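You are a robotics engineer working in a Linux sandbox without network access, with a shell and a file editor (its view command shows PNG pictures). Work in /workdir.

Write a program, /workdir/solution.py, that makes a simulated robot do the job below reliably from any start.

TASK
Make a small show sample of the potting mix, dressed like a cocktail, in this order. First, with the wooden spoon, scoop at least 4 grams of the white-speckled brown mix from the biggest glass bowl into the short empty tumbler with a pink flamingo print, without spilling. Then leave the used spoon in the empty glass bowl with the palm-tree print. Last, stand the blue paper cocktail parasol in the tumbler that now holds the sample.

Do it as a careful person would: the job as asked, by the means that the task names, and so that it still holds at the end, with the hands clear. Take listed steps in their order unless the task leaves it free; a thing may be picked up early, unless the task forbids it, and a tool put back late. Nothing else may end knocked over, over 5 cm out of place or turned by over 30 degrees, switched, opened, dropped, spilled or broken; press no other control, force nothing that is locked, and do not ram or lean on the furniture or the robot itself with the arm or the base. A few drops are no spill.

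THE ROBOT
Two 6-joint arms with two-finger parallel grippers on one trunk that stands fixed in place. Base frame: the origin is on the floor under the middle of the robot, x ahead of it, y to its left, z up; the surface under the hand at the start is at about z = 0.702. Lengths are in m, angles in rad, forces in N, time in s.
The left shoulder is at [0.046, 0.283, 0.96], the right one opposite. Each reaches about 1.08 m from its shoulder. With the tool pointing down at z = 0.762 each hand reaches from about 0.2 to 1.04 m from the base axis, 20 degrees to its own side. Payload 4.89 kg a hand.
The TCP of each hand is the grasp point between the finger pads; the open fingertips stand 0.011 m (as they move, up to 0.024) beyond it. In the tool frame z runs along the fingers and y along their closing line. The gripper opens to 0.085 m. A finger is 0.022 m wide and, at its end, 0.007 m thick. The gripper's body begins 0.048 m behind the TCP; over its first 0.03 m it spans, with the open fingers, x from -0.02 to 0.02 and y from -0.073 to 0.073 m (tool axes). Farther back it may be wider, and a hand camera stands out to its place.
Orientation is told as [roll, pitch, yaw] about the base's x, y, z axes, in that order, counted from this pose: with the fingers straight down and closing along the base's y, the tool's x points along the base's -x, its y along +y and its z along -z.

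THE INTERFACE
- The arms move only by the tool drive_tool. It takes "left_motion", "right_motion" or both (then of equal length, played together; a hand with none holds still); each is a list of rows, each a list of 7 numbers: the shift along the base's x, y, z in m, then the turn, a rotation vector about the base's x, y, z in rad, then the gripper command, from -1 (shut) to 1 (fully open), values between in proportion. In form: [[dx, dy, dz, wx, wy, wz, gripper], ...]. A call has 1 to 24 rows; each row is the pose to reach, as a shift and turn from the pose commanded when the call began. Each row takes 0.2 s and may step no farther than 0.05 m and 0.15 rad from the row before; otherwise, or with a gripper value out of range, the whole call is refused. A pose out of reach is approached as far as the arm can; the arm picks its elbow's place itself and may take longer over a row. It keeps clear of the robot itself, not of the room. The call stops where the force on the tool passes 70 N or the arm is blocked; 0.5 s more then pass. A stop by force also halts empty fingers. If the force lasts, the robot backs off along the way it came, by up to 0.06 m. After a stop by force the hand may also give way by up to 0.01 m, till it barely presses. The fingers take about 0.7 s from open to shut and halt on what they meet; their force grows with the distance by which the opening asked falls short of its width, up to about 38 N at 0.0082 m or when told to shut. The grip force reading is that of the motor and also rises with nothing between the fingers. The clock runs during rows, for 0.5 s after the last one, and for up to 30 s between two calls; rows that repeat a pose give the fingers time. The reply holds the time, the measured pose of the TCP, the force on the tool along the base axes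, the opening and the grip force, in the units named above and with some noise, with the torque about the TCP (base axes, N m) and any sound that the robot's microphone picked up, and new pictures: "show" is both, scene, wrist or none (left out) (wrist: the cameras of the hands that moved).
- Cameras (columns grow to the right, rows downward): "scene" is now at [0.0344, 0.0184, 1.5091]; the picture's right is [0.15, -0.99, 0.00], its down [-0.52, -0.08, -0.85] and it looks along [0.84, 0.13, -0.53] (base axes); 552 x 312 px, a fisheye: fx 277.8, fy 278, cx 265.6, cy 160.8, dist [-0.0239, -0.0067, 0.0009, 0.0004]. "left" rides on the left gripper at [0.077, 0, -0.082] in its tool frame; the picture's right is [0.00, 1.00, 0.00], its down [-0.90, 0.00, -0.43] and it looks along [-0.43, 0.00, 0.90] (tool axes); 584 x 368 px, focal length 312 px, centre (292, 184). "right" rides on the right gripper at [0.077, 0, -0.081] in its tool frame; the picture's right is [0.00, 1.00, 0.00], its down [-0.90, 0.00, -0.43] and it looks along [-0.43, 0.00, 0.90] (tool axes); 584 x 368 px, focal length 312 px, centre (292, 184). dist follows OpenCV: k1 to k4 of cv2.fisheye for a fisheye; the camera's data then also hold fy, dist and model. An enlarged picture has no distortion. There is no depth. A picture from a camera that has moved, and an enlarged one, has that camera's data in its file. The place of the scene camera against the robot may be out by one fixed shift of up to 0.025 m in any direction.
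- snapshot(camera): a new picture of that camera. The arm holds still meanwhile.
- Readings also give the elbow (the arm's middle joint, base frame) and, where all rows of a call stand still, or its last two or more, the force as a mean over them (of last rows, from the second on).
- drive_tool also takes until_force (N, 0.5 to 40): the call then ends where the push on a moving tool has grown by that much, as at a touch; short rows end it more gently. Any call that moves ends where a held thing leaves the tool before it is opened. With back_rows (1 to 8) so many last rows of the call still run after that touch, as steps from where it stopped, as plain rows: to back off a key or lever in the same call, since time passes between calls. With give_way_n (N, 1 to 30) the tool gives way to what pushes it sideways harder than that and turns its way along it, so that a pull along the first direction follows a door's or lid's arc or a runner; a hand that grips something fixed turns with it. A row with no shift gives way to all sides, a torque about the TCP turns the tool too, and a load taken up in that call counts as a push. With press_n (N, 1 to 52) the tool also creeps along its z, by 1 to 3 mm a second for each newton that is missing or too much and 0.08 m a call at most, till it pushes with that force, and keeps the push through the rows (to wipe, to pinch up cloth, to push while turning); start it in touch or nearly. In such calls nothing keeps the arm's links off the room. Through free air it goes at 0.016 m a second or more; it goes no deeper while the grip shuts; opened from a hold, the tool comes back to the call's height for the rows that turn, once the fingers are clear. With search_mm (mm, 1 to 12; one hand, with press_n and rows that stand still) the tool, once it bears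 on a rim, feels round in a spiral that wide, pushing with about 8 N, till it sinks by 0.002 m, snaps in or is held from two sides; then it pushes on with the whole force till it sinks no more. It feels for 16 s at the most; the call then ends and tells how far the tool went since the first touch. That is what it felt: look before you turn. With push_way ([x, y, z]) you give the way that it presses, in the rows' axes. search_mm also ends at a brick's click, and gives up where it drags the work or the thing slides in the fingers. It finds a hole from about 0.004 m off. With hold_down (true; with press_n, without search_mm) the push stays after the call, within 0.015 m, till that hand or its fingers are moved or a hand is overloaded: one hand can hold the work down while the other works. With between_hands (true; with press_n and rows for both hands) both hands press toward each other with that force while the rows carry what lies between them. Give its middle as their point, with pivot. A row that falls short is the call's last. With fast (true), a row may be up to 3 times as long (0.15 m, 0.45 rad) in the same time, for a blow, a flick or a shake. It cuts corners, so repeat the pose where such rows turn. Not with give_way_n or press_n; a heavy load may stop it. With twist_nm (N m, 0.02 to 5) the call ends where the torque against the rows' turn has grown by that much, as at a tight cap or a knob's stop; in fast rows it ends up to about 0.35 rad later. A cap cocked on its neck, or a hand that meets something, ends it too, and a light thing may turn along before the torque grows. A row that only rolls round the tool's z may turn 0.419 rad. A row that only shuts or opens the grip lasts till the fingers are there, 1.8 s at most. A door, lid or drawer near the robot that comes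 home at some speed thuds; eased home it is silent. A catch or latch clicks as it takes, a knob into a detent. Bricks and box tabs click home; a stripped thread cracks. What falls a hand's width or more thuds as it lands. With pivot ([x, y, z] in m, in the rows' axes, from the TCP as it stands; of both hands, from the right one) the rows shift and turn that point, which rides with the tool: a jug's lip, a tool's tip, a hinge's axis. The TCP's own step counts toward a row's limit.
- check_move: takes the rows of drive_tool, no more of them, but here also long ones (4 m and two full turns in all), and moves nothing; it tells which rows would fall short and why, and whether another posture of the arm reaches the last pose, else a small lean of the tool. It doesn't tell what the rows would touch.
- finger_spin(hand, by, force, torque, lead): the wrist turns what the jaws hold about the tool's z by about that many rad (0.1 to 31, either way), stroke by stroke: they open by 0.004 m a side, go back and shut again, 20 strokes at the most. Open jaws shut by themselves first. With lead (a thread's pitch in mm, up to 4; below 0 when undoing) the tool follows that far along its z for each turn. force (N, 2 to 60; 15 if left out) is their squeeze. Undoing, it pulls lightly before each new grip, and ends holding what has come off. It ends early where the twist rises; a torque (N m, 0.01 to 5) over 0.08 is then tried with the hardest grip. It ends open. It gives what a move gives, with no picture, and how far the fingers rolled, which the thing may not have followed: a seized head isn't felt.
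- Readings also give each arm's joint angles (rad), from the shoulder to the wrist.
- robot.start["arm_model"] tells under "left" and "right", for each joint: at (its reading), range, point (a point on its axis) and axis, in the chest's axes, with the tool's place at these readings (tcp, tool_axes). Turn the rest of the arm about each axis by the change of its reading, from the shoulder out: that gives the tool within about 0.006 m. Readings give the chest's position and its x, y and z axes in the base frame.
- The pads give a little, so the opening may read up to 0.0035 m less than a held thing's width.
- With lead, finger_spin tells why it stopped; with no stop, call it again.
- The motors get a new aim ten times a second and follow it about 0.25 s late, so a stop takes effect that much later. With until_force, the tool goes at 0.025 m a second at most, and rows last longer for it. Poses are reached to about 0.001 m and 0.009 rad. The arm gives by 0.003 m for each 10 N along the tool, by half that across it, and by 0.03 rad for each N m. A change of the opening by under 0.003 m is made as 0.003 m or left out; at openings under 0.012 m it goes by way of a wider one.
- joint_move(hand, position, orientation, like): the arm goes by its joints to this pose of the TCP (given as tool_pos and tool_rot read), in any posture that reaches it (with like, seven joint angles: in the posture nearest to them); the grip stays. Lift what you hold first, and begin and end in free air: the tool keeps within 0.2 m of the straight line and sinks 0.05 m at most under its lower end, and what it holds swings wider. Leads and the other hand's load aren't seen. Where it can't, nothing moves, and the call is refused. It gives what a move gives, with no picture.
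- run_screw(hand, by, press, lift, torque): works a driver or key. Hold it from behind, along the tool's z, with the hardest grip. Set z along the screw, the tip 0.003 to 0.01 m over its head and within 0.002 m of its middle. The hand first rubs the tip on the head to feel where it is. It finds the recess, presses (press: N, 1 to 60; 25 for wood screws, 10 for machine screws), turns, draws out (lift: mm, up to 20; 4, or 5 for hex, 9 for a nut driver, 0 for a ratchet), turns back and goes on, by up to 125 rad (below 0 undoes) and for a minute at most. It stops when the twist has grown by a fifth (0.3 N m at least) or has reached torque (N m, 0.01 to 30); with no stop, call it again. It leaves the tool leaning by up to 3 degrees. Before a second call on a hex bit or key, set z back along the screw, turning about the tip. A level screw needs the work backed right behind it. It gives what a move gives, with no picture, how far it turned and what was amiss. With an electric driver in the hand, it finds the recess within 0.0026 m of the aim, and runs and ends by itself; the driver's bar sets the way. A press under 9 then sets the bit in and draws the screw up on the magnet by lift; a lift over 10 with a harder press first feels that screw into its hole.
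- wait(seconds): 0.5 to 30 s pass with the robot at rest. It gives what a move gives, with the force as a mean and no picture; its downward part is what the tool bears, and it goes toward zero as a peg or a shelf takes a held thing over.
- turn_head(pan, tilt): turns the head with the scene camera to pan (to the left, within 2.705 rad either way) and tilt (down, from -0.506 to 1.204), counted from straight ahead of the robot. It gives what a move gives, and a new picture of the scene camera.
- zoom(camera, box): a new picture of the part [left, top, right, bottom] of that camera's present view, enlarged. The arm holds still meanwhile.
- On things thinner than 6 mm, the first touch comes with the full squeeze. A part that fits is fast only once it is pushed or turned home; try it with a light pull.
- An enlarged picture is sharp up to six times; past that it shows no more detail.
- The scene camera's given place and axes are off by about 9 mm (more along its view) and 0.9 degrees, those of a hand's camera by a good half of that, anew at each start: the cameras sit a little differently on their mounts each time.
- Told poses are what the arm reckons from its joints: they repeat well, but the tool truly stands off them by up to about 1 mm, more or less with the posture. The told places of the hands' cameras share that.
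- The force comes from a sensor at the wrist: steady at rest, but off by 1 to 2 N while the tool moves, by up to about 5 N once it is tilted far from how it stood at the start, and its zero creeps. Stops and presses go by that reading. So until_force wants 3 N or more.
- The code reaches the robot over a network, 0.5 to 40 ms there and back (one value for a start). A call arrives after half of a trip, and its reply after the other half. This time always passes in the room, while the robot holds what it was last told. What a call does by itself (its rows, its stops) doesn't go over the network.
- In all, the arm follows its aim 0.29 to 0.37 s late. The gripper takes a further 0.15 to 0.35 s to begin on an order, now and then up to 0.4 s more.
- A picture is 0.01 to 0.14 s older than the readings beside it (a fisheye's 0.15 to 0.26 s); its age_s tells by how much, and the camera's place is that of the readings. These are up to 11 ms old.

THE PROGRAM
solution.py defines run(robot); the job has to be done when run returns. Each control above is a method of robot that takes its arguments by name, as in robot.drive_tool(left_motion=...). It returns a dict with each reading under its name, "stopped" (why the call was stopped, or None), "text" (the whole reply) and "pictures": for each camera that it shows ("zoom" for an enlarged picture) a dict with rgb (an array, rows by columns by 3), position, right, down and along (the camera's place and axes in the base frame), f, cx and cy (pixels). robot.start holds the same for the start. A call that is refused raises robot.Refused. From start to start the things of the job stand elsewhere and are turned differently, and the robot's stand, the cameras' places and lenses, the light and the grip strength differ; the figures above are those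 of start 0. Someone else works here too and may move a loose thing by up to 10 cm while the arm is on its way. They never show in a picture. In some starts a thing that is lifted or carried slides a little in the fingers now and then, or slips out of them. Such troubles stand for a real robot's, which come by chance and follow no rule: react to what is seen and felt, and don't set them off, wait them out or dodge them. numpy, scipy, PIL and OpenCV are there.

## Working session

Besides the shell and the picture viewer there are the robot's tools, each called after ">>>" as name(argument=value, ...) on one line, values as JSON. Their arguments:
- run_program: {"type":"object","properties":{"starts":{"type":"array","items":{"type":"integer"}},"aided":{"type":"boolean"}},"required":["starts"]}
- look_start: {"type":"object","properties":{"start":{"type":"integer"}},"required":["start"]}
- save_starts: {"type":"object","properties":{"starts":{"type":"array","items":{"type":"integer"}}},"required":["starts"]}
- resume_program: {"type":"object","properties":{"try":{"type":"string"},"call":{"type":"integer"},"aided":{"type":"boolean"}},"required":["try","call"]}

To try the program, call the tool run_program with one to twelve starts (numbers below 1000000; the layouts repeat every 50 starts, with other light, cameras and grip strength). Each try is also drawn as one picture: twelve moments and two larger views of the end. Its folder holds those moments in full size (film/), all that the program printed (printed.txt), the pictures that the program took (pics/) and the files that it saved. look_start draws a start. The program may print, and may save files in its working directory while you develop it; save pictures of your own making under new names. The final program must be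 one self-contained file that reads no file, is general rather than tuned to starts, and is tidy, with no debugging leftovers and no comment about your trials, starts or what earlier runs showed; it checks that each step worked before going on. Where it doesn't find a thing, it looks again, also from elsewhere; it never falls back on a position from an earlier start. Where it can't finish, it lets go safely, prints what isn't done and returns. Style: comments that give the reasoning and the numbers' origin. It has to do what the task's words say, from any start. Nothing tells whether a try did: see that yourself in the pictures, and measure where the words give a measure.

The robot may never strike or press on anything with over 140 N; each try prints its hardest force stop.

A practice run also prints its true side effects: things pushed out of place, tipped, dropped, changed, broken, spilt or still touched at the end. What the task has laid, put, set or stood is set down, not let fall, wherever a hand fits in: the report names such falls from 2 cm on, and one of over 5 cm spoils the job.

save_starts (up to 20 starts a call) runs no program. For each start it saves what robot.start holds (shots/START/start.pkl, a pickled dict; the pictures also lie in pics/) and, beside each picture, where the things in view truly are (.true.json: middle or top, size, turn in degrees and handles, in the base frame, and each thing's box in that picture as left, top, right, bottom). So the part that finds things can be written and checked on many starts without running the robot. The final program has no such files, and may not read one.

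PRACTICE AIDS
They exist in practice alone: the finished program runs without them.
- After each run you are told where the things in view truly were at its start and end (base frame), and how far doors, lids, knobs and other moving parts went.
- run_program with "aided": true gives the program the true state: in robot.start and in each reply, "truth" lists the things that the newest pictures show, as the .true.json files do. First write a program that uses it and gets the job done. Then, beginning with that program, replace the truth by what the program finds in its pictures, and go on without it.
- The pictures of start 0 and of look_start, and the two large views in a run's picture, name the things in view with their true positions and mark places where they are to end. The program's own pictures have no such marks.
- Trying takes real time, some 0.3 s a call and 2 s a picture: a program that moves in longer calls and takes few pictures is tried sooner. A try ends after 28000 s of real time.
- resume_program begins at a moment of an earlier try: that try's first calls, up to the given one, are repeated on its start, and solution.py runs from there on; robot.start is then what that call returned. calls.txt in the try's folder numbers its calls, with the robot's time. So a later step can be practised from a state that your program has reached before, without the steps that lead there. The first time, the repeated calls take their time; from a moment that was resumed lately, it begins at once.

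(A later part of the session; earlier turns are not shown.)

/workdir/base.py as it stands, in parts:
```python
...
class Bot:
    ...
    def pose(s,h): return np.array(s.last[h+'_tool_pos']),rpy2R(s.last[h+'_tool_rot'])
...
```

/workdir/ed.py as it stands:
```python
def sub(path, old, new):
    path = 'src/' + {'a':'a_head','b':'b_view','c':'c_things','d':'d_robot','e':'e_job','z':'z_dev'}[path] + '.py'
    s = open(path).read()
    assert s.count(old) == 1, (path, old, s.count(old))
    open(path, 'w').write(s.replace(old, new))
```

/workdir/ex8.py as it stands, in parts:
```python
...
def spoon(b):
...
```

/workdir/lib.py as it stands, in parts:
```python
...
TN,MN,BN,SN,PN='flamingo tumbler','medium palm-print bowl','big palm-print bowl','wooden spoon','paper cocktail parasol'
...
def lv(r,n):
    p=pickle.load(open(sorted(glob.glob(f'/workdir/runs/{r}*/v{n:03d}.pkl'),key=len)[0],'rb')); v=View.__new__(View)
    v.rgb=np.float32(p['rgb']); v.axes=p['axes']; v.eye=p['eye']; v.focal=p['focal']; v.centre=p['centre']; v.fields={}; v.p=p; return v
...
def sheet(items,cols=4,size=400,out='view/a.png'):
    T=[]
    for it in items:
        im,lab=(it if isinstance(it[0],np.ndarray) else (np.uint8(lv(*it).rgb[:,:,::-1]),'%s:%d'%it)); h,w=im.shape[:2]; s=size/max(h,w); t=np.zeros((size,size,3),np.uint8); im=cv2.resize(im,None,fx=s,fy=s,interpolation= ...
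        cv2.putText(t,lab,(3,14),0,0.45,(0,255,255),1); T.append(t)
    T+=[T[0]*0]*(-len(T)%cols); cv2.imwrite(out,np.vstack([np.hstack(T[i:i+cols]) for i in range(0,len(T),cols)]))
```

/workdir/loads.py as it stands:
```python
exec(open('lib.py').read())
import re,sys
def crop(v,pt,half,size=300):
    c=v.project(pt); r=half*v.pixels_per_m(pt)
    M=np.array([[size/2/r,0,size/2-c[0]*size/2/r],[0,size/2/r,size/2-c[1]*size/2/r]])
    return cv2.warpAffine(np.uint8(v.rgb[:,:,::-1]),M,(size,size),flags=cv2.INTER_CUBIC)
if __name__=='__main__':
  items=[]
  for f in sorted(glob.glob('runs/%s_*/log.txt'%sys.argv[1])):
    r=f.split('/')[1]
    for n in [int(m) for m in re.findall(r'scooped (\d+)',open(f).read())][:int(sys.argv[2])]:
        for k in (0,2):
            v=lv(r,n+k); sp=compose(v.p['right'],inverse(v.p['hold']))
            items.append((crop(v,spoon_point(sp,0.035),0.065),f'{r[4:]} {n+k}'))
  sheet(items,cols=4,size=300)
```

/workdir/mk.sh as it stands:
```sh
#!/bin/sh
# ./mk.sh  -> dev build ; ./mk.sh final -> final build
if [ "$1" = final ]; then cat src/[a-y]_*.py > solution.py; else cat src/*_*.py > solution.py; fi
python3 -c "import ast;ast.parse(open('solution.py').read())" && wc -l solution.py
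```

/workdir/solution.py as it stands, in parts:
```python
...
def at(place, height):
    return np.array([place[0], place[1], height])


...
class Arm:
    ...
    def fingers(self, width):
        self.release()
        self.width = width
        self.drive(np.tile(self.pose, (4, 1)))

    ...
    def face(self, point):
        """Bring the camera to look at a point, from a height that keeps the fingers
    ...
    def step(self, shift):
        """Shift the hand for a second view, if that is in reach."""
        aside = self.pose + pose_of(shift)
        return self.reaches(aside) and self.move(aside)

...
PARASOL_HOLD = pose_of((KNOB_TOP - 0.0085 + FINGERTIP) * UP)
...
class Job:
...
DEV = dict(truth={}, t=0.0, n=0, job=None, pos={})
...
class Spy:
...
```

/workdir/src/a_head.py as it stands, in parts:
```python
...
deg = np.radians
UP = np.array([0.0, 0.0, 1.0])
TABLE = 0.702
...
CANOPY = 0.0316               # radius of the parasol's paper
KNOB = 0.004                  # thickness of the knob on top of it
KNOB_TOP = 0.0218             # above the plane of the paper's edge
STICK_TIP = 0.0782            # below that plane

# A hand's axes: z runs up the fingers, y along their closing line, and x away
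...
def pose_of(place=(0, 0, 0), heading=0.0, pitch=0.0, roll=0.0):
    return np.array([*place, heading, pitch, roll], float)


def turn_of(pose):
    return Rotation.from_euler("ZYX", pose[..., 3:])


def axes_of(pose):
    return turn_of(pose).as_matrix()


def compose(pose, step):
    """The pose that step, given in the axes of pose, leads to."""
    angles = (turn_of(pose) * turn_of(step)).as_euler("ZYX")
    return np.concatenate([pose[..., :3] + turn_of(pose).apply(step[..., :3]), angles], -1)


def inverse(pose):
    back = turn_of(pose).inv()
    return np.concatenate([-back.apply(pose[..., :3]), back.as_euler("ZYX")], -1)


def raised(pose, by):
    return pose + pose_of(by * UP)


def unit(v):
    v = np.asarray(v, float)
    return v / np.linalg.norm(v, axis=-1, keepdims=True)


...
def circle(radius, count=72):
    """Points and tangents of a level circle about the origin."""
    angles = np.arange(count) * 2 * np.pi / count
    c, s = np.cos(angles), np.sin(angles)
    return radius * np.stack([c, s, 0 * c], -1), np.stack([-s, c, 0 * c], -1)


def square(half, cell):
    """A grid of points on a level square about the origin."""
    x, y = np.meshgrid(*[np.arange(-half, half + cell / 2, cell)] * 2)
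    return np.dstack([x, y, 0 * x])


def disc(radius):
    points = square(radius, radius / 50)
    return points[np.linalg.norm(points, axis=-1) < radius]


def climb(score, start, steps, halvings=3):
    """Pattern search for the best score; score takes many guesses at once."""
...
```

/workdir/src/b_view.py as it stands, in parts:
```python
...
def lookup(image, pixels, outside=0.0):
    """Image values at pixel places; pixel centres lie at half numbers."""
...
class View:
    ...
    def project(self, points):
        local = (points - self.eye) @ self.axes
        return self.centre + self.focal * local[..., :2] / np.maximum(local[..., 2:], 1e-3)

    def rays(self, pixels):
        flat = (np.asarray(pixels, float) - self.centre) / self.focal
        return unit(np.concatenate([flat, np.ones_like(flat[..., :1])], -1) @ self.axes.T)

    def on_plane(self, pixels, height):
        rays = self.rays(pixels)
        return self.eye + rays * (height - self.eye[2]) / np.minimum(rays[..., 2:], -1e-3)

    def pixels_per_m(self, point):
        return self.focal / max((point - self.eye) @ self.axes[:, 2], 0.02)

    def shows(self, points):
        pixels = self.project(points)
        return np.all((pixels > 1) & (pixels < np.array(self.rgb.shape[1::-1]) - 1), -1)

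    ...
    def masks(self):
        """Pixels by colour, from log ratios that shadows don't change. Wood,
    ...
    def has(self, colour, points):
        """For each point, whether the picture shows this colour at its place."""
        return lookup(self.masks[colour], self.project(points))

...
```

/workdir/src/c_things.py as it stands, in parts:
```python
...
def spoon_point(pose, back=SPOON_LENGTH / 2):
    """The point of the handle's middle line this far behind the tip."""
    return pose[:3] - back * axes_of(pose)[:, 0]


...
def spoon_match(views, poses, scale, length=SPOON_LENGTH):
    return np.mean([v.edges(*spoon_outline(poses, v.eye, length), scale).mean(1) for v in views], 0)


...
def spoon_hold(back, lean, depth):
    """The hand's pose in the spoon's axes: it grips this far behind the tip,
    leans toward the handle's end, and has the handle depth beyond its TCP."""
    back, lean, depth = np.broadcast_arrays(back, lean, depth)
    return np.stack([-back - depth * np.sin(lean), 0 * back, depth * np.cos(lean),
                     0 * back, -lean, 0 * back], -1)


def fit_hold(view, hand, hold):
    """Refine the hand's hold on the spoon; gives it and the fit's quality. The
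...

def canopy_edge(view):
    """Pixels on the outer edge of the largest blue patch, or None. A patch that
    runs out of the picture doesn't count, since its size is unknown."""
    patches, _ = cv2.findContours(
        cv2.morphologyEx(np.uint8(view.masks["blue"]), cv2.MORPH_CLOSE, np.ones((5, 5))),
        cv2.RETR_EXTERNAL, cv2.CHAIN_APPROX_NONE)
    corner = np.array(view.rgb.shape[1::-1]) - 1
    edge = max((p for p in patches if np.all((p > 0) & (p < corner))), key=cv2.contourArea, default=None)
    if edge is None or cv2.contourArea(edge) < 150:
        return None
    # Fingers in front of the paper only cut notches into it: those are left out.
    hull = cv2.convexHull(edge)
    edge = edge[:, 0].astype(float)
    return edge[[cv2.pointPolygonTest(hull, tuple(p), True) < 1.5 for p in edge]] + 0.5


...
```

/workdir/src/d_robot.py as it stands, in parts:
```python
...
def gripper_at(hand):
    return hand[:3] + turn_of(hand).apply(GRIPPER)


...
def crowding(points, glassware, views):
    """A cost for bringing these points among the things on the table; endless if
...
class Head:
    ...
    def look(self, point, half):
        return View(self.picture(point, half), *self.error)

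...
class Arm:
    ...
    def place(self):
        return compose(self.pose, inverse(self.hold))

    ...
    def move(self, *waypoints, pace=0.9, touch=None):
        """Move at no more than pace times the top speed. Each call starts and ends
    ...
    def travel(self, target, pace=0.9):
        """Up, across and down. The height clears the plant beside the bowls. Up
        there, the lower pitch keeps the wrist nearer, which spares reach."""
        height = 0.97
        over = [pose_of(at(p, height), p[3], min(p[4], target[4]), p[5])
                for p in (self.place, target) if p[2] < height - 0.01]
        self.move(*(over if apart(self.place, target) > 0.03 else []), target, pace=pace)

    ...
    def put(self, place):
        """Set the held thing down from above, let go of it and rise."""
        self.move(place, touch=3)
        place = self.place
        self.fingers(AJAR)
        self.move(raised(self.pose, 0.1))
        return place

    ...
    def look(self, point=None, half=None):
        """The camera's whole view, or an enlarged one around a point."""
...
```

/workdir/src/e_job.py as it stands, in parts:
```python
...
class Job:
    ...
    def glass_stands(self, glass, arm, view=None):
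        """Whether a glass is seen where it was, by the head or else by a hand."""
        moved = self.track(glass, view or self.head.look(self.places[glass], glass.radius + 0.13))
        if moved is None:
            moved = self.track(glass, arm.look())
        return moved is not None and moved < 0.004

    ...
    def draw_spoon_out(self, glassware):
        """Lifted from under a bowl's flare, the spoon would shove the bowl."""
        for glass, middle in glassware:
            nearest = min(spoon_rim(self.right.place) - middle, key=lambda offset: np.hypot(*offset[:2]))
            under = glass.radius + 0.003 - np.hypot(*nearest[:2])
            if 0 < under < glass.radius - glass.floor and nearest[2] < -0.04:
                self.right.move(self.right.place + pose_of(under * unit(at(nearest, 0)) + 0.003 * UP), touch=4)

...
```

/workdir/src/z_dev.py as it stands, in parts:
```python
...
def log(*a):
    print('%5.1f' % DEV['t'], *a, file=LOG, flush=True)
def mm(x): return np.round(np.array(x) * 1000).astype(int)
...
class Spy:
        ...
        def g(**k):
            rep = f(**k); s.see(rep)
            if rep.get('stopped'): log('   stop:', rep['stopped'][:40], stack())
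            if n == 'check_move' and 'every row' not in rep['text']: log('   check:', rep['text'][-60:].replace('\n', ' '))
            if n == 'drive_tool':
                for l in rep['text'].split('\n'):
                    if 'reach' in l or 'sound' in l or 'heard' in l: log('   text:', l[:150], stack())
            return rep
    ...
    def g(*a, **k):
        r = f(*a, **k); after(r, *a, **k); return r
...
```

View /workdir/view/a.png

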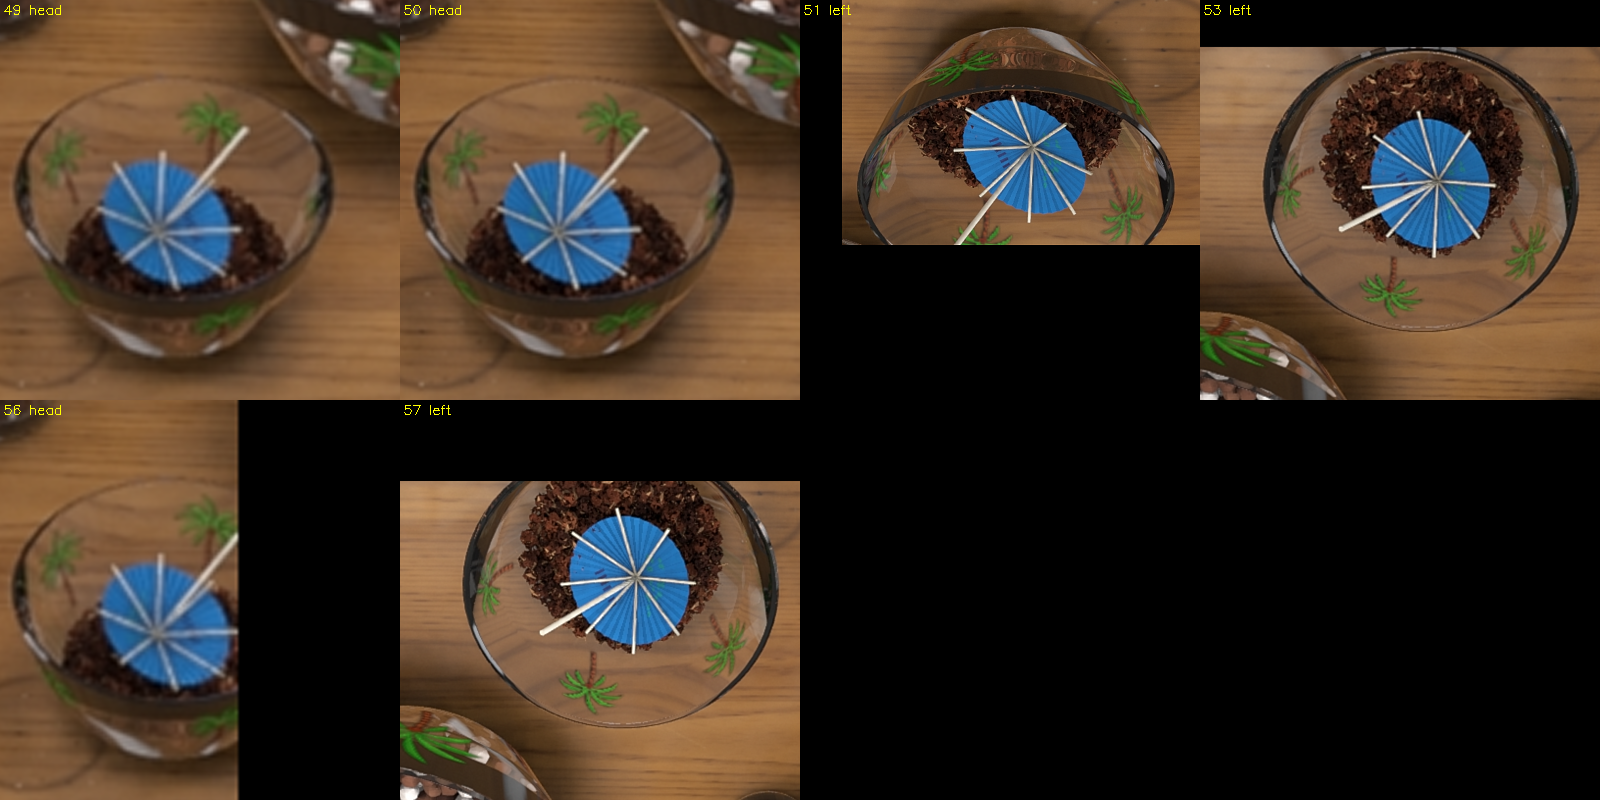

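```bash
cd /workdir && cat > t.py <<'EOF'
exec(open('loads.py').read().split("if __name__")[0])
from multiprocessing import Pool
def fit_hold2(view, hand, hold):
    lean = -hold[4]
    back, depth = -hold[0] - hold[2] * np.tan(lean), hold[2] / np.cos(lean)
    across = pose_of(unit(np.cross(axes_of(compose(hand, inverse(hold)))[:, 0], hand[:3] - view.eye)))
    def score(g, scale):
        poses = compose(hand, inverse(spoon_hold(g[:, 0], g[:, 1], depth)))
        doubt = 0.05 * ((g[:, 0] - back) / 0.01) ** 2 + 0.02 * (g[:, 2] / 0.004) ** 2 + 0.1*abs(g[:,1]-lean)
        return spoon_match([view], poses + g[:, 2:] * across, scale) - doubt
    guesses = np.array(list(itertools.product(back + np.arange(-0.021, 0.007, 0.003), lean + deg(np.arange(-9, 50, 1.5)), np.arange(-0.004, 0.005, 0.002))))
    best = guesses[np.argmax(score(guesses, 0.003))]
    best, quality = climb(lambda g: score(g, 0.002), best, [0.001, 0.01, 0.001])
    return spoon_hold(best[0], best[1], depth), quality
def one(f):
    r=f.split('/')[1]; n=int(f[-7:-4]); p=pickle.load(open(f,'rb'))
    if not p['stack'].endswith('glass_and_hold') or p['cam']!='head' or SN not in p['truth']: return
    v=lv(r,n); t=p['truth'][SN]
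    if compose(p['right'],inverse(p['hold']))[4]>deg(10): return
    o=[]
    for F in (fit_hold,fit_hold2):
        h,q=F(v,p['right'],p['hold']); pose=compose(p['right'],inverse(h))
        e=(np.array(t['centre'])-pose[:3])@axes_of(pose)+[0.1495,0,-0.002]; e2=(np.array(t['handles'][0])-pose[:3])@axes_of(pose)+[0.2095,0,0]
        o+=[q,np.degrees(p['hold'][4]-h[4]),e[0]*1000,e[2]*1000,np.degrees((e[2]-e2[2])/0.06)]
    return r,n,o
R=[x for x in Pool(4).map(one,sorted(glob.glob('runs/03[23]_*/v*.pkl'))) if x]
A=np.array([x[2] for x in R]); print(len(A)); print(np.percentile(A,[0,5,25,50,75,95,100],axis=0).round(2))
for x in R:
    if abs(x[2][1]-x[2][6])>2 or x[2][0]<0.2: print(x[0],x[1],np.round(x[2],2))
EOF
time python3 t.py
```

```text
111
[[  0.07  -6.07 -31.54 -91.19 -36.48   0.2   -6.07 -16.51  -6.47  -4.51]
 [  0.18  -2.11 -11.85 -36.27 -15.1    0.22  -2.11  -6.37  -3.64  -1.64]
 [  0.28  -0.35  -4.02  -2.34  -1.3    0.28  -0.29  -3.48  -2.06  -1.14]
 [  0.31   0.14  -2.33  -0.14  -0.82   0.31   0.14  -2.12  -0.01  -0.76]
 [  0.34   0.93  -0.47   1.35  -0.36   0.34   0.9   -0.05   1.38  -0.3 ]
 [  0.39   5.61   2.27   2.8    0.21   0.39  30.     4.86   2.8    1.68]
 [  0.45  17.57   5.14   3.95   4.7    0.45  44.14   7.97   3.95   4.7 ]]
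033_start1 25 [  0.2   -1.   -13.27  -3.07  -1.2    0.2   -1.   -13.27  -3.07  -1.2 ]
033_start13 21 [  0.07  15.72 -10.14 -66.08 -25.12   0.32  43.79   7.97  -2.38   1.88]
033_start13 22 [  0.1   12.57 -10.44 -69.22 -26.89   0.36  42.43   7.81  -1.83   1.78]
033_start13 23 [  0.09   2.22 -31.44 -91.19 -36.48   0.25  43.     7.26  -3.11   1.31]
033_start13 24 [  0.1    2.36 -31.33 -89.75 -35.57   0.25  42.64   4.9   -2.81   1.77]
033_start13 25 [  0.1    2.79 -28.08 -89.87 -36.3    0.23  43.79   5.57  -1.12   1.59]
033_start13 26 [  0.16   3.   -31.54 -88.53 -35.1    0.22  44.14   4.81   0.66   2.85]
real	0m9.978s
user	0m16.841s
sys	0m1.867s
```

```bash
cd /workdir && for r in runs/024_* runs/032_*; do echo $r $(grep -m1 "grip True" $r/log.txt | cut -c1-45) $(grep -m1 " hold " $r/log.txt | cut -c1-45); done; python3 - <<'EOF'
from ed import sub
sub('c', '''        # Seen from behind, a slide looks much like a pivot, but is seldom over 0.005.
        doubt = 0.05 * ((g[:, 0] - back) / 0.01) ** 2 + 0.02 * (g[:, 2] / 0.004) ** 2
''', '''        # Seen from behind, a slide looks much like a pivot, but is seldom over 0.005.
        doubt = 0.05 * ((g[:, 0] - back) / 0.01) ** 2 + 0.1 * abs(g[:, 1] - lean) + 0.02 * (g[:, 2] / 0.004) ** 2
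''')
sub('c', "deg(np.arange(-9, 25, 1.5))", "deg(np.arange(-9, 60, 1.5))")
sub('d', '''    def travel(self, target, pace=0.9):
        """Up, across and down. The height clears the plant beside the bowls. Up
        there, the lower pitch keeps the wrist nearer, which spares reach."""
        height = 0.97
''', '''    def travel(self, target, pace=0.9, height=0.97):
        """Up, across and down. The height clears the plant beside the bowls. Up
        there, the lower pitch keeps the wrist nearer, which spares reach."""
''')
sub('d', '''    def park(self):
''', '''    def put_back(self):
        """Return the held thing, high enough for it to hang loose on the way."""
        self.travel(raised(self.taken_at, 0.1), pace=0.6, height=1.07)
        self.put(self.taken_at)

    def park(self):
''')
sub('e', '''                    arm.travel(raised(arm.taken_at, 0.1), pace=0.6)
                    arm.put(arm.taken_at)
''', '''                    arm.put_back()
''')
sub('e', '''    def glass_and_hold(self, glass):
        """Look at a glass, and at how the spoon sits in the hand. Gives whether
        the glass stands where it did."""
        arm = self.right
        view = self.head.look((self.places[glass] + arm.pose[:3]) / 2, 0.22)
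        # Once the spoon dips, the gripper hides its head.
        if arm.place[4] < deg(10):
            hold, quality = fit_hold(view, arm.pose, arm.hold)
            if quality > 0.17:
                arm.hold = hold
        return self.glass_stands(glass, arm, view)
''', '''    def check_hold(self, view):
        """Allow for how the spoon now sits in the hand. If it has swung far down,
        the hold is too weak, and it is put back to be taken another way."""
        arm = self.right
        hold, quality = fit_hold(view, arm.pose, arm.hold)
        if quality > 0.17 and arm.hold[4] - hold[4] > deg(20):
            self.bad_grips.append(gripper_at(compose(arm.taken_at, arm.hold)).mean(0))
            arm.put_back()
            raise Slipped
        if quality > 0.17:
            arm.hold = hold

    def glass_and_hold(self, glass):
        """Look at a glass and the held spoon. Gives whether the glass stands where it did."""
        view = self.head.look((self.places[glass] + self.right.pose[:3]) / 2, 0.22)
        # Once the spoon dips, the gripper hides its head.
        if self.right.place[4] < deg(10):
            self.check_hold(view)
        return self.glass_stands(glass, self.right, view)
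''')
sub('e', '''            self.draw_spoon_out(glassware)
''', '''            self.draw_spoon_out(glassware)
            arm.move(raised(arm.place, 0.2), pace=0.7)
            self.check_hold(self.head.look(spoon_point(arm.place), 0.22))
''')
sub('e', '''        Upright fingers hold a lying handle along their whole edge, and behind
        0.21 they stay outside a bowl that the spoon is laid in."""''', '''        Behind 0.21 the fingers stay outside a bowl that the spoon is laid in."""''')
sub('e', '''np.arange(0.10, 0.281, 0.01), deg(np.arange(-20, 31, 10))''', '''np.arange(0.10, 0.261, 0.01), deg(np.arange(-20, 31, 10))''')
sub('e', '''            cost = (crowding(points, glassware, views) + max(lean / 2, -lean) + 3 * abs(back - 0.22)
                    + 0.4 * (back < 0.205) + sum(np.linalg.norm(points.mean(0) - b) < 0.02 for b in self.blocked))
''', '''            # Leaning fingers get only a corner on a lying handle, and that holds it
            # badly far from its balance point at 0.12.
            weakness = abs(lean) * (0.5 + 10 * abs(back - 0.12) * (sunk > 0))
            cost = (crowding(points, glassware, views) + weakness + 3 * abs(back - 0.22) + 0.4 * (back < 0.205)
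                    + sum(np.linalg.norm(points.mean(0) - bad) < 0.02 for bad in self.bad_grips))
''')
sub('e', "        self.blocked = []  # places that the gripper found taken by something\n", "        self.bad_grips = []  # places of the gripper that gave no hold on the spoon\n")
sub('e', "self.blocked.append(", "self.bad_grips.append(")
sub('e', '''        self.places = {}   # the middle of each glass's rim, as last seen
        self.spoon = None  # its pose''', '''        self.places = {}     # the middle of each glass's rim, as last seen
        self.spoon = None    # its pose''')
EOF
grep -n "^1[5-7][0-9] " runs/033_start18/calls.txt | cut -d: -f2 | tr '\n' ';'
```

```text
runs/024_start10 53.3 grip True 30 [-245 27] 10.0 0.0123 er 63.8 hold 13 [-251 27] 9.1 q 0.37 err c
runs/024_start11 54.7 grip True 29 [-244 23] 10.0 0.0124 er 65.4 hold 13 [-251 23] 10.3 q 0.36 err c
runs/024_start14 51.1 grip True 30 [-244 25] 10.0 0.0124 er 61.9 hold 13 [-246 24] 12.1 q 0.34 err c
runs/024_start2 54.4 grip True 32 [-240 56] 10.0 0.0125 er 66.7 hold 13 [-250 56] 10.6 q 0.19 err c
runs/024_start7 53.2 grip True 60 [-230 56] 10.0 0.0125 er 68.3 hold 13 [-239 54] 18.4 q 0.18 err c
runs/024_start8 52.6 grip True 46 [-220 23] 0.0 0.0124 err 67.3 hold 13 [-227 23] 1.2 q 0.36 err c
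runs/032_start0 51.7 grip True 30 [-250 18] 0.0 0.0123 err 62.6 hold 13 [-252 18] 0.3 q 0.37 err c
runs/032_start1 77.7 grip True 28 [-233 20] 10.0 0.0123 er 88.3 hold 19 [-238 18] 27.6 q 0.33 err c
runs/032_start12 170.5 grip True 5 [-287 20] 20.0 0.0123 err 180.6 hold 35 [-284 20] 20.0 q 0.38 err c
runs/032_start3 54.6 grip True 68 [-220 18] 0.0 0.0126 err 65.2 hold 13 [-218 18] 0.1 q 0.41 err c
runs/032_start4 53.0 grip True 30 [-250 18] 0.0 0.0123 err 63.5 hold 13 [-249 18] 0.3 q 0.37 err c
runs/032_start5 75.8 grip True 49 [-220 18] 0.0 0.0124 err 85.9 hold 19 [-225 18] 6.4 q 0.27 err c
runs/032_start6 54.4 grip True 30 [-227 20] 20.0 0.0125 er 65.0 hold 13 [-227 20] 20.6 q 0.31 err c
runs/032_start9 83.1 grip True 68 [-220 18] 0.0 0.0125 err 134.3 hold 27 [-219 18] 2.0 q 0.33 err c
150 203.9 s zoom;151 205.0 s drive_tool;152 205.1 s zoom;153 206.6 s drive_tool;154 208.6 s drive_tool;155 210.4 s drive_tool;156 213.0 s drive_tool;157 213.0 s check_move;158 214.8 s drive_tool;159 214.9 s zoom;160 219.5 s drive_tool;161 219.5 s zoom;162 219.6 s zoom;163 219.6 s check_move;164 223.2 s drive_tool;165 223.2 s zoom;166 223.3 s check_move;167 224.7 s drive_tool;168 224.7 s zoom;169 224.8 s check_move;170 227.4 s drive_tool;171 227.4 s zoom;172 227.5 s check_move;173 228.9 s drive_tool;174 228.9 s zoom;175 233.8 s drive_tool;176 233.8 s zoom;177 233.8 s zoom;178 233.9 s check_move;179 238.1 s drive_tool;
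```

```bash
cd /workdir && cat > exp_drop.py <<'EOF'

def run(robot):
    spy = Spy(robot)
    pics = {s: spy.snapshot(camera=s)['pictures'][s] for s in ('left', 'right')}
    spy.start = dict(robot.start, pictures=pics)
    j = Job(spy); arm = j.left
    arm.mount = MOUNT
    arm.width = 0; arm.hold = PARASOL_HOLD; arm.taken_at = arm.place
    arm.travel(pose_of(DROP[:3], 0, *deg(DROP[3:])))
    arm.fingers(0.03); arm.park()
    j.head.look(at(DROP, 0.75), 0.3); t = DEV['truth']['paper cocktail parasol']; print(t); c = np.array(t['centre'])
    for off in ((0, 0, 0), (0.0, 0.1, 0)):
        arm.face(c + off); arm.look(c, 0.12); arm.step((-0.03, -0.12, 0)); arm.look(c, 0.08)
EOF
head -3 runs/033_start18/log.txt; ./mk.sh; cat exp_drop.py >> solution.py; echo "MOUNT=pose_of(); DROP=np.array([0.45,0.05,0.97,-10,0])" >> solution.py
```

```text
  7.9 mount left [0 5 0] 0.2
 14.4 mount right [4 4 9] -0.2
 28.3 head True [-16   3  26] ('tumbler', [335, -27], array([4, 1])) ('empty bowl', [678, -174], array([3, 1])) ('big bowl', [903, -105], array([3, 1]))
1318 solution.py
```

```bash
cd /workdir && sed -i 's/^MOUNT=pose_of();/MOUNT=pose_of((0,0.005,0),deg(0.2));/' solution.py && tail -1 solution.py
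```

```text
MOUNT=pose_of((0,0.005,0),deg(0.2)); DROP=np.array([0.45,0.05,0.97,-10,0])
```

>>> resume_program(try="033_start18", call=155, aided=true)

```text
start 18: the program crashed; ended at 215 s after 4 calls; force stops 0; side effects: parasol was dropped, not set down; picture: runs/034_start18/film.png
truly, at the start (base frame, m): wooden spoon middle [0.545, -0.165, 0.71], turned 88.0 degrees; big palm-print bowl middle [0.9, -0.106, 0.758], turned -90.0 degrees; flamingo tumbler middle [0.331, -0.028, 0.745], turned 107.0 degrees; medium palm-print bowl middle [0.675, -0.175, 0.742], turned -85.0 degrees; paper cocktail parasol middle [0.921, 0.119, 0.83], turned -85.0 degrees; flour scoop middle [0.565, 0.13, 0.723], turned -86.0 degrees; small flamingo bowl middle [0.71, 0.195, 0.738], turned -35.0 degrees; small nursery pot middle [0.595, -0.42, 0.744], turned -90.0 degrees; plain glass tumbler middle [0.615, 0.325, 0.745], turned -20.0 degrees; potted climbing plant middle [0.79, -0.37, 0.815], turned -90.0 degrees; small palm-print bowl middle [0.725, 0.025, 0.738], turned -70.0 degrees; palm-print tumbler middle [0.74, 0.335, 0.745], turned 0.0 degrees
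truly, at the end (base frame, m): wooden spoon middle [0.602, -0.196, 0.788], turned 14.0 degrees; big palm-print bowl middle [0.9, -0.106, 0.758], turned -90.0 degrees; flamingo tumbler middle [0.331, -0.028, 0.745], turned 107.0 degrees; medium palm-print bowl middle [0.675, -0.175, 0.742], turned -85.0 degrees; paper cocktail parasol middle [0.537, -0.034, 0.722], turned 115.0 degrees; flour scoop middle [0.565, 0.13, 0.723], turned -86.0 degrees; small palm-print bowl middle [0.725, 0.025, 0.738], turned -70.0 degrees; small flamingo bowl middle [0.71, 0.195, 0.738], turned -35.0 degrees; plain glass tumbler middle [0.615, 0.325, 0.745], turned -20.0 degrees; left table drawer middle [0.455, 0.007, 0.597], slid to 0.0 (shut 0.0, open 0.3); small nursery pot middle [0.595, -0.42, 0.744], turned -90.0 degrees
truly, parts that move: left table drawer slides from 0 (shut) to 300 (open) mm: 0 at the start, 0 to 0 on the way, 0 at the end; right table drawer slides from 0 (shut) to 300 (open) mm: 0 at the start, 0 to 0 on the way, 0 at the end; pull-out reading board slides from 0 (shut) to 150 (open) mm: 150 at the start, 150 to 150 on the way, 150 at the end
Traceback (most recent call last):
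  File "solution.py", line 1327, in run
    arm.travel(pose_of(DROP[:3], 0, *deg(DROP[3:])))
    ~~~~~~~~~~^^^^^^^^^^^^^^^^^^^^^^^^^^^^^^^^^^^^^^
  File "solution.py", line 677, in travel
    self.move(*(over if apart(self.place, target) > 0.03 else []), target, pace=pace)
    ~~~~~~~~~^^^^^^^^^^^^^^^^^^^^^^^^^^^^^^^^^^^^^^^^^^^^^^^^^^^^^^^^^^^^^^^^^^^^^^^^
  File "solution.py", line 670, in move
    return all(self.drive(part, **options) for part in np.split(poses, calls))
  File "solution.py", line 670, in <genexpr>
    return all(self.drive(part, **options) for part in np.split(poses, calls))
               ~~~~~~~~~~^^^^^^^^^^^^^^^^^
  File "solution.py", line 638, in drive
    raise Slipped
<run_path>.Slipped
```

```bash
cd /workdir && sed -i 's/^    arm.travel(pose_of(DROP/    with suppress(Slipped): arm.travel(pose_of(DROP/' exp_drop.py solution.py && cat >> exp_drop.py <<'EOF'
EOF
tail -12 solution.py
```

```text
    spy = Spy(robot)
    pics = {s: spy.snapshot(camera=s)['pictures'][s] for s in ('left', 'right')}
    spy.start = dict(robot.start, pictures=pics)
    j = Job(spy); arm = j.left
    arm.mount = MOUNT
    arm.width = 0; arm.hold = PARASOL_HOLD; arm.taken_at = arm.place
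    with suppress(Slipped): arm.travel(pose_of(DROP[:3], 0, *deg(DROP[3:])))
    arm.fingers(0.03); arm.park()
    j.head.look(at(DROP, 0.75), 0.3); t = DEV['truth']['paper cocktail parasol']; print(t); c = np.array(t['centre'])
    for off in ((0, 0, 0), (0.0, 0.1, 0)):
        arm.face(c + off); arm.look(c, 0.12); arm.step((-0.03, -0.12, 0)); arm.look(c, 0.08)
MOUNT=pose_of((0,0.005,0),deg(0.2)); DROP=np.array([0.45,0.05,0.97,-10,0])
```

>>> resume_program(try="033_start18", call=155, aided=true)

```text
start 18: the program ran to its end; ended at 230 s after 19 calls; force stops 0; side effects: parasol was dropped, not set down; picture: runs/035_start18/film.png
truly, at the start (base frame, m): wooden spoon middle [0.545, -0.165, 0.71], turned 88.0 degrees; big palm-print bowl middle [0.9, -0.106, 0.758], turned -90.0 degrees; flamingo tumbler middle [0.331, -0.028, 0.745], turned 107.0 degrees; medium palm-print bowl middle [0.675, -0.175, 0.742], turned -85.0 degrees; paper cocktail parasol middle [0.921, 0.119, 0.83], turned -85.0 degrees; flour scoop middle [0.565, 0.13, 0.723], turned -86.0 degrees; small flamingo bowl middle [0.71, 0.195, 0.738], turned -35.0 degrees; small nursery pot middle [0.595, -0.42, 0.744], turned -90.0 degrees; plain glass tumbler middle [0.615, 0.325, 0.745], turned -20.0 degrees; potted climbing plant middle [0.79, -0.37, 0.815], turned -90.0 degrees; small palm-print bowl middle [0.725, 0.025, 0.738], turned -70.0 degrees; palm-print tumbler middle [0.74, 0.335, 0.745], turned 0.0 degrees
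truly, at the end (base frame, m): wooden spoon middle [0.602, -0.196, 0.788], turned 14.0 degrees; big palm-print bowl middle [0.9, -0.106, 0.758], turned -90.0 degrees; flamingo tumbler middle [0.331, -0.028, 0.745], turned 107.0 degrees; medium palm-print bowl middle [0.675, -0.175, 0.742], turned -85.0 degrees; paper cocktail parasol middle [0.427, 0.058, 0.72], turned -88.0 degrees; flour scoop middle [0.565, 0.13, 0.723], turned -86.0 degrees; left table drawer middle [0.455, 0.007, 0.597], slid to 0.0 (shut 0.0, open 0.3); small palm-print bowl middle [0.725, 0.025, 0.738], turned -70.0 degrees; small flamingo bowl middle [0.71, 0.195, 0.738], turned -35.0 degrees; plain glass tumbler middle [0.615, 0.325, 0.745], turned -20.0 degrees; small nursery pot middle [0.595, -0.42, 0.744], turned -90.0 degrees
truly, parts that move: pull-out reading board slides from 0 (shut) to 150 (open) mm: 150 at the start, 150 to 150 on the way, 150 at the end; left table drawer slides from 0 (shut) to 300 (open) mm: 0 at the start, 0 to 0 on the way, 0 at the end
{'name': 'paper cocktail parasol', 'centre': [0.427, 0.058, 0.72], 'size': [0.067, 0.067, 0.1], 'yaw': -88.0, 'tilt': 70, 'foot_top_z': [0.662, 0.778]}
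```

```bash
cd /workdir && cat > t.py <<'EOF'
exec(open('loads.py').read().split("if __name__")[0])
it=[]
for f in sorted(glob.glob(f'runs/{sys.argv[1]}*/v*.pkl')):
    n=int(f[-7:-4]); v=lv(f.split('/')[1],n); t=v.p['truth'][PN]; c=np.array(t['centre'])
    if v.shows(c): it.append((crop(v,c,0.08,320),f"{n} {v.p['cam']}"))
sheet(it,cols=5,size=320)
EOF
python3 t.py 035
```

```text
(no output)
```

View /workdir/view/a.png

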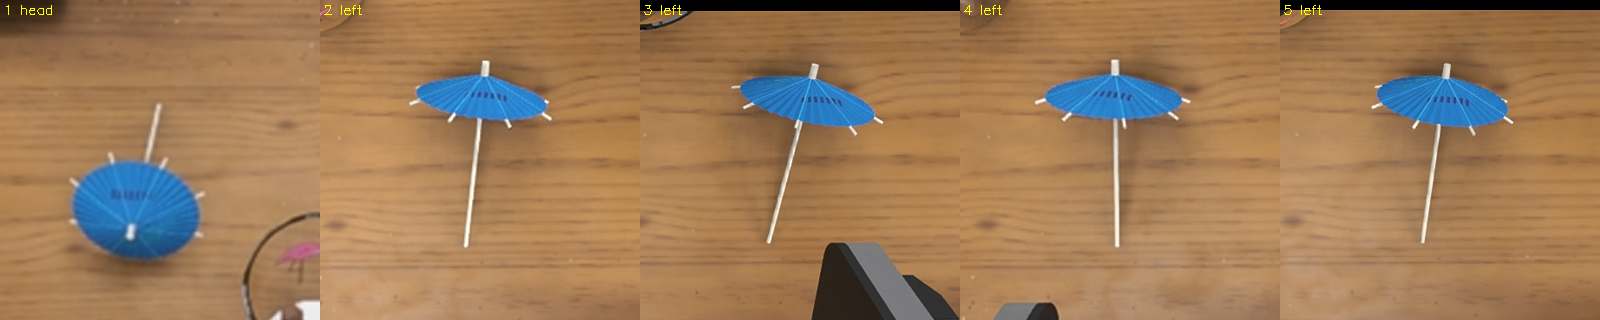

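```bash
cd /workdir && cp -r src src_bak2 && python3 - <<'EOF'
s=open('src/c_things.py').read()
a=s.index('def canopy_edge(view):')
s=s[:a]+'''COMPASS = circle(1, 48)[0][:, :2]
PAPER = np.vstack([circle(CANOPY)[0], APEX * UP])


def canopy_reach(view):
    """How far the largest blue patch reaches, in pixels, in each direction of the
    compass; or None. A patch that runs out of the picture doesn't count, since
    its size is unknown."""
    blue = np.uint8(view.masks["blue"])
    # From below, the ribs cut the paper into sectors, which are joined again.
    joint = np.ones((max(5, int(np.sqrt(blue.sum()) / 7)) | 1,) * 2)
    patches, _ = cv2.findContours(cv2.morphologyEx(blue, cv2.MORPH_CLOSE, joint),
                                  cv2.RETR_EXTERNAL, cv2.CHAIN_APPROX_SIMPLE)
    corner = np.array(blue.shape[::-1]) - 1
    edge = max((p for p in patches if np.all((p > 0) & (p < corner))), key=cv2.contourArea, default=None)
    if edge is None or cv2.contourArea(edge) < 100:
        return None
    return ((edge[:, 0] + 0.5) @ COMPASS.T).max(0)


def guess_canopy(view):
    """A rough place from one view, or None. The paper's width tells its distance."""
    reach = canopy_reach(view)
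    if reach is None:
        return None
    pixel, width = 2 * reach @ COMPASS / len(COMPASS), (reach + np.roll(reach, len(COMPASS) // 2)).max()
    place = view.eye + view.rays(pixel) * 2 * CANOPY * view.focal / width
    return place if place[2] > TABLE + 0.02 else view.on_plane(pixel, TABLE + 0.02)


def fit_canopy(views, poses):
    """Refine guesses of the parasol's pose. Gives the best, and the usual miss of
    the paper's outline, which is endless where a view shows no paper. One view
    can't tell which way it leans, so that is only fitted to two or more."""
    reaches = [canopy_reach(view) for view in views]
    if any(reach is None for reach in reaches):
        return poses[0], np.inf
    free = np.eye(6)[[0, 1, 2, 4, 5] if len(views) > 1 else [0, 1, 2]]

    def refine(pose):
        def misfit(x):
            guess = compose(pose, x @ free)
            paper = guess[:3] + turn_of(guess).apply(PAPER)
            return np.concatenate([((view.project(paper) @ COMPASS.T).max(0) - reach) / view.pixels_per_m(pose[:3])
                                   for view, reach in zip(views, reaches)])

        rough = least_squares(misfit, np.zeros(len(free)))
        # Where fingers hide the paper's edge, the outline's miss counts for little.
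        fit = least_squares(misfit, rough.x, loss="cauchy", f_scale=0.0003)
        return fit.cost, compose(pose, fit.x @ free), float(np.median(np.abs(fit.fun)))

    return min(map(refine, poses), key=lambda fit: fit[0])[1:]


def stick_share(view, poses):
    """For many poses, the share of the stick's line that is paler than both its sides."""
    axis = axes_of(poses)[:, None, :, 2]
    line = poses[:, None, :3] - np.linspace(0.01, STICK_TIP - 0.004, 24)[:, None] * axis
    side = 0.0035 * unit(np.cross(axis, line - view.eye))
    left, middle, right = (lookup(view.rgb.min(-1), view.project(line + k * side)) for k in (-1, 0, 1))
    return np.clip(np.log((middle + 20) / (np.maximum(left, right) + 20)) / 0.3, 0, 1).mean(1)


def measure_canopy(views, place):
    """As fit_canopy, for a parasol that may stand, lie or be upside down. A disc
    looks alike either way up, so the stick decides that where it shows."""
    leans = [pose_of(place, *deg(lean)) for lean in itertools.product(range(0, 360, 60), (30, 75))]
    pose, miss = fit_canopy(views, leans)
    wobble = deg(square(9, 1)).reshape(-1, 3) @ np.eye(6)[[4, 5, 3]]
    if axes_of(pose)[2, 2] < 0:
        pose = compose(pose, pose_of(roll=np.pi))
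    options = [pose, compose(pose, pose_of(roll=np.pi))]
    shares = [np.min([stick_share(view, compose(option, wobble)) for view in views], 0).max() for option in options]
    DBG.append(shares)
    return fit_canopy(views, [options[int(shares[1] > max(shares[0], 0.5))]])
DBG = []
'''
open('src/c_things.py','w').write(s)
from ed import sub
sub('a','''KNOB_TOP = 0.0218             # above the plane of the paper's edge
''','''KNOB_TOP = 0.0218             # above the plane of the paper's edge
APEX = 0.013                  # the paper's peak, above that plane
''')
EOF
cat > t.py <<'EOF'
exec(open('loads.py').read().split("if __name__")[0])
from multiprocessing import Pool
pairs=[('035_start18',2,3),('035_start18',4,5),('033_start18',53,57),('033_start18',49,53)]
for f in sorted(glob.glob('runs/03[23]_*/log.txt')):
    r=f.split('/')[1]; prev=None
    for g in sorted(glob.glob(f'runs/{r}/v*.pkl'))[35:]:
        p=pickle.load(open(g,'rb')); n=int(g[-7:-4])
        if p['stack'].endswith('measure_parasol') and not (r=='033_start18' and n>47):
            if prev==n-1: pairs.append((r,n-1,n)); prev=None
            else: prev=n
def one(a):
    vs=[lv(a[0],n) for n in a[1:]]; t=vs[1].p['truth'][PN]; t0=time.time()
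    g=guess_canopy(vs[0]); pose,miss=measure_canopy(vs,g); ax=axes_of(pose)
    return '%s %s tilt %d/%d miss %.2f err %s stick %s guess %s %.1fs'%(a[0][4:],a[1],np.degrees(np.arccos(ax[2,2])),t['tilt'],miss*1000,mm((np.array(t['centre'])-pose[:3])@ax+[0,0,0.0282]),np.round(DBG[-1],2),mm(g-pose[:3]).astype(int),time.time()-t0)
for l in Pool(4).map(one,pairs): print(l)
EOF
time python3 t.py
```

```text
start18 2 tilt 71/70 miss 0.16 err [-7.7  3.2 -0.8] stick [0.96 0.14] guess [0 0 0] 1.1s
start18 4 tilt 71/70 miss 0.27 err [-5.3  0.2 -2. ] stick [0.92 0.15] guess [ 1  5 23] 1.1s
start18 53 tilt 153/154 miss 0.28 err [-2.6  0.7 -8.5] stick [0.74 0.94] guess [-5  1 10] 1.0s
start18 49 tilt 152/153 miss 3.23 err [-22.7 -40.3 -12.6] stick [0.1  0.55] guess [ 1 -7  2] 1.8s
start0 40 tilt 150/28 miss 0.36 err [ 2.7  0.1 54.9] stick [0.35 0.52] guess [ 3  0 -3] 1.5s
start0 47 tilt 15/16 miss 0.20 err [-0.4 -2.8  1.8] stick [0.2  0.42] guess [ 2  0 -6] 1.6s
start1 49 tilt 28/28 miss 0.17 err [-0.4 -2.7  2.2] stick [0.53 0.45] guess [ 0  0 -1] 0.9s
start1 56 tilt 166/11 miss 0.13 err [-1.2  0.2 53.7] stick [0.47 0.59] guess [ 0  0 -2] 0.8s
start3 40 tilt 151/28 miss 0.20 err [ 1.8 -1.  53.6] stick [0.54 0.54] guess [0 0 0] 0.5s
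start3 47 tilt 167/13 miss 0.16 err [ 1.6 -0.8 54. ] stick [0.52 0.61] guess [ 0  0 -5] 0.8s
start4 40 tilt 26/28 miss 0.15 err [ 0.9 -0.1  0.8] stick [0.45 0.48] guess [ 3  0 -4] 1.2s
start4 47 tilt 23/21 miss 0.16 err [1.7 0.8 0.5] stick [0.46 0.44] guess [ 1  0 -7] 1.3s
start4 51 tilt 22/21 miss 0.15 err [-0.1  2.4  1.5] stick [0.46 0.39] guess [ 1  0 -5] 0.4s
start4 58 tilt 15/15 miss 0.11 err [-0.8  2.6  0.9] stick [0.17 0.26] guess [ 0 -1 -4] 0.5s
start5 46 tilt 151/28 miss 0.17 err [ 2.5  2.2 53.6] stick [0.48 0.52] guess [ 1  0 -2] 0.4s
start5 53 tilt 167/12 miss 0.14 err [ 1.2 -0.5 53.9] stick [0.44 0.53] guess [ 0  0 -4] 1.3s
start6 41 tilt 26/28 miss 0.22 err [ 1.8 -0.3 -1.1] stick [0.46 0.47] guess [ 2  0 -3] 1.3s
start6 48 tilt 10/8 miss 0.18 err [-0.9  1.1  2.4] stick [0.56 0.47] guess [ 0  0 -3] 1.0s
start9 54 tilt 150/28 miss 0.22 err [ 0.   2.1 54.3] stick [0.37 0.52] guess [ 1  0 -2] 1.4s
start9 61 tilt 10/10 miss 0.14 err [-0.3  0.5  2.5] stick [0.61 0.58] guess [ 0  0 -2] 0.7s
start1 58 tilt 151/28 miss 0.18 err [ 0.3 -2.2 55.2] stick [0.58 0.87] guess [0 0 0] 0.7s
start1 65 tilt 15/14 miss 0.19 err [ 0.2 -0.8  2.4] stick [0.38 0.44] guess [ 0  0 -3] 0.4s
start12 43 tilt 149/28 miss 0.30 err [ 4.3  1.5 54.1] stick [0.45 0.61] guess [ 2  0 -2] 0.4s
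start12 50 tilt 16/13 miss 0.20 err [-1.7  0.7  2.5] stick [0.6  0.56] guess [ 0  0 -5] 0.5s
start15 45 tilt 151/28 miss 0.24 err [ 0.  -0.1 54.3] stick [0.53 0.58] guess [ 0  0 -1] 0.7s
start15 52 tilt 16/15 miss 0.19 err [-1.5  0.9  1.5] stick [0.15 0.42] guess [ 0  0 -7] 1.4s
start16 68 tilt 151/28 miss 0.28 err [-2.7  2.5 54.9] stick [0.4 0.6] guess [ 1  0 -2] 0.5s
start16 75 tilt 18/15 miss 0.27 err [-1.   3.4  1.5] stick [0.16 0.41] guess [ 0  0 -5] 1.0s
start17 58 tilt 28/28 miss 0.25 err [2.9 1.5 1. ] stick [0.5  0.47] guess [ 1  0 -2] 0.7s
start17 65 tilt 164/13 miss 0.18 err [ 2.8  0.9 54.3] stick [0.57 0.6 ] guess [ 0  0 -6] 0.4s
start18 43 tilt 151/28 miss 0.18 err [ 1.3 -0.8 52.9] stick [0.5  0.76] guess [ 0  0 -2] 0.9s
start19 43 tilt 152/28 miss 0.15 err [ 2.4  0.2 55.4] stick [0.4  0.66] guess [ 2  0 -4] 0.5s
start19 50 tilt 16/14 miss 0.17 err [-1.1  2.6  2.2] stick [0.4  0.49] guess [ 0  0 -6] 0.4s
real	0m9.144s
user	0m15.825s
sys	0m0.693s
```

```bash
cd /workdir && python3 - <<'EOF'
s=open('src/c_things.py').read()
a=s.index('def stick_share(view')
s=s[:a]+'''def measure_canopy(views, place):
    """As fit_canopy, for a parasol that may stand, lie or be upside down."""
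    leans = itertools.product(range(0, 360, 90), (30, 75, 110))
    pose, miss = fit_canopy(views, [pose_of(place, *deg(lean)) for lean in leans])
    # Unless its peak stands out, its outline is the same either way up. But its
    # top is nearly all blue, while ribs cover a fifth of its underside.
    facing, view = max(((unit(v.eye - pose[:3]) @ axes_of(pose)[:, 2], v) for v in views), key=lambda f: abs(f[0]))
    ribs = 1 - view.has("blue", pose[:3] + turn_of(pose).apply(disc(0.8 * CANOPY))).mean()
    DBG.append((facing, ribs))
    if miss < np.inf and abs(facing) > 0.4 and (facing < 0) != (ribs > 0.14):
        return fit_canopy(views, [compose(pose, pose_of(roll=np.pi))])
    return pose, miss
DBG = []
'''
open('src/c_things.py','w').write(s)
EOF
python3 t.py | cut -c1-85
```

```text
start18 2 tilt 71/70 miss 0.16 err [-1.1 -8.2 -0.8] stick [0.28 0.04] guess [0 0 0] 0
start18 4 tilt 71/70 miss 0.25 err [ 1.2 -5.2 -2. ] stick [0.32 0.04] guess [ 1  5 23
start18 53 tilt 153/154 miss 0.27 err [-2.7 -0.6 -8.5] stick [-0.89  0.41] guess [-5 
start18 49 tilt 151/153 miss 3.08 err [ 22.7 -41.2 -14. ] stick [-0.8   0.45] guess [
start0 40 tilt 29/28 miss 0.37 err [-1.6 -2.1  1.5] stick [0.98 0.03] guess [ 3  0 -3
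start0 47 tilt 15/16 miss 0.20 err [1.8 2.2 1.8] stick [-0.97  0.04] guess [ 2  0 -6]
start1 49 tilt 28/28 miss 0.17 err [-1.2  2.5  2.2] stick [0.98 0.05] guess [ 0  0 -1
start1 56 tilt 13/11 miss 0.13 err [-1.2 -0.2  2.7] stick [-0.97  0.05] guess [ 0  0 
start3 40 tilt 28/28 miss 0.21 err [1.  1.9 2.8] stick [-0.99  0.05] guess [0 0 0] 0.
start3 47 tilt 12/13 miss 0.16 err [-1.8  0.1  2.4] stick [-0.98  0.05] guess [ 0  0 
start4 40 tilt 26/28 miss 0.15 err [ 0.9 -0.1  0.8] stick [0.97 0.09] guess [ 3  0 -4
start4 47 tilt 23/21 miss 0.17 err [-1.5  1.1  0.5] stick [0.95 0.09] guess [ 1  0 -7
start4 51 tilt 22/21 miss 0.15 err [1.1 2.1 1.5] stick [-0.95  0.09] guess [ 1  0 -5]
start4 58 tilt 15/15 miss 0.11 err [-0.8  2.6  0.9] stick [-0.95  0.09] guess [ 0 -1 
start5 46 tilt 28/28 miss 0.18 err [ 0.9 -3.2  2.8] stick [0.98 0.04] guess [ 1  0 -2
start5 53 tilt 12/12 miss 0.14 err [ 1.  -0.8  2.5] stick [0.97 0.05] guess [ 0  0 -4
start6 41 tilt 26/28 miss 0.23 err [ 1.7  0.8 -1.1] stick [0.97 0.05] guess [ 2  0 -3
start6 48 tilt 10/8 miss 0.18 err [-0.9  1.1  2.4] stick [0.95 0.05] guess [ 0  0 -3]
start9 54 tilt 29/28 miss 0.22 err [1.8 1.1 2.1] stick [0.99 0.02] guess [ 1  0 -2] 0
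start9 61 tilt 10/10 miss 0.14 err [-0.3  0.5  2.5] stick [0.99 0.03] guess [ 0  0 -2
start1 58 tilt 28/28 miss 0.18 err [-0.9  2.   1.2] stick [0.98 0.04] guess [0 0 0] 0
start1 65 tilt 15/14 miss 0.19 err [-0.6 -0.6  2.4] stick [0.96 0.08] guess [ 0  0 -3
start12 43 tilt 30/28 miss 0.30 err [-3.8 -2.6  2.3] stick [0.99 0.02] guess [ 2  0 -
start12 50 tilt 16/13 miss 0.20 err [-1.2  1.4  2.5] stick [-0.96  0.04] guess [ 0  0
start15 45 tilt 28/28 miss 0.25 err [ 0.1 -0.   2.1] stick [-0.98  0.05] guess [ 0  0
start15 52 tilt 16/15 miss 0.18 err [-1.6  0.9  1.5] stick [0.96 0.05] guess [ 0  0 -
start16 68 tilt 28/28 miss 0.28 err [-0.5  3.7  1.5] stick [0.99 0.05] guess [ 1  0 -
start16 75 tilt 18/15 miss 0.27 err [-1.   3.4  1.5] stick [0.94 0.05] guess [ 0  0 -
start17 58 tilt 28/28 miss 0.25 err [0.4 3.2 1. ] stick [0.98 0.02] guess [ 1  0 -2] 
start17 65 tilt 15/13 miss 0.18 err [-0.5  2.9  2.1] stick [-0.97  0.03] guess [ 0  0
start18 43 tilt 28/28 miss 0.17 err [-0.6 -1.4  3.4] stick [-0.99  0.03] guess [ 0  0
start19 43 tilt 27/28 miss 0.16 err [2.1 1.1 1. ] stick [0.99 0.06] guess [ 2  0 -4] 
start19 50 tilt 16/14 miss 0.17 err [-1.1  2.6  2.2] stick [-0.96  0.08] guess [ 0  0
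```

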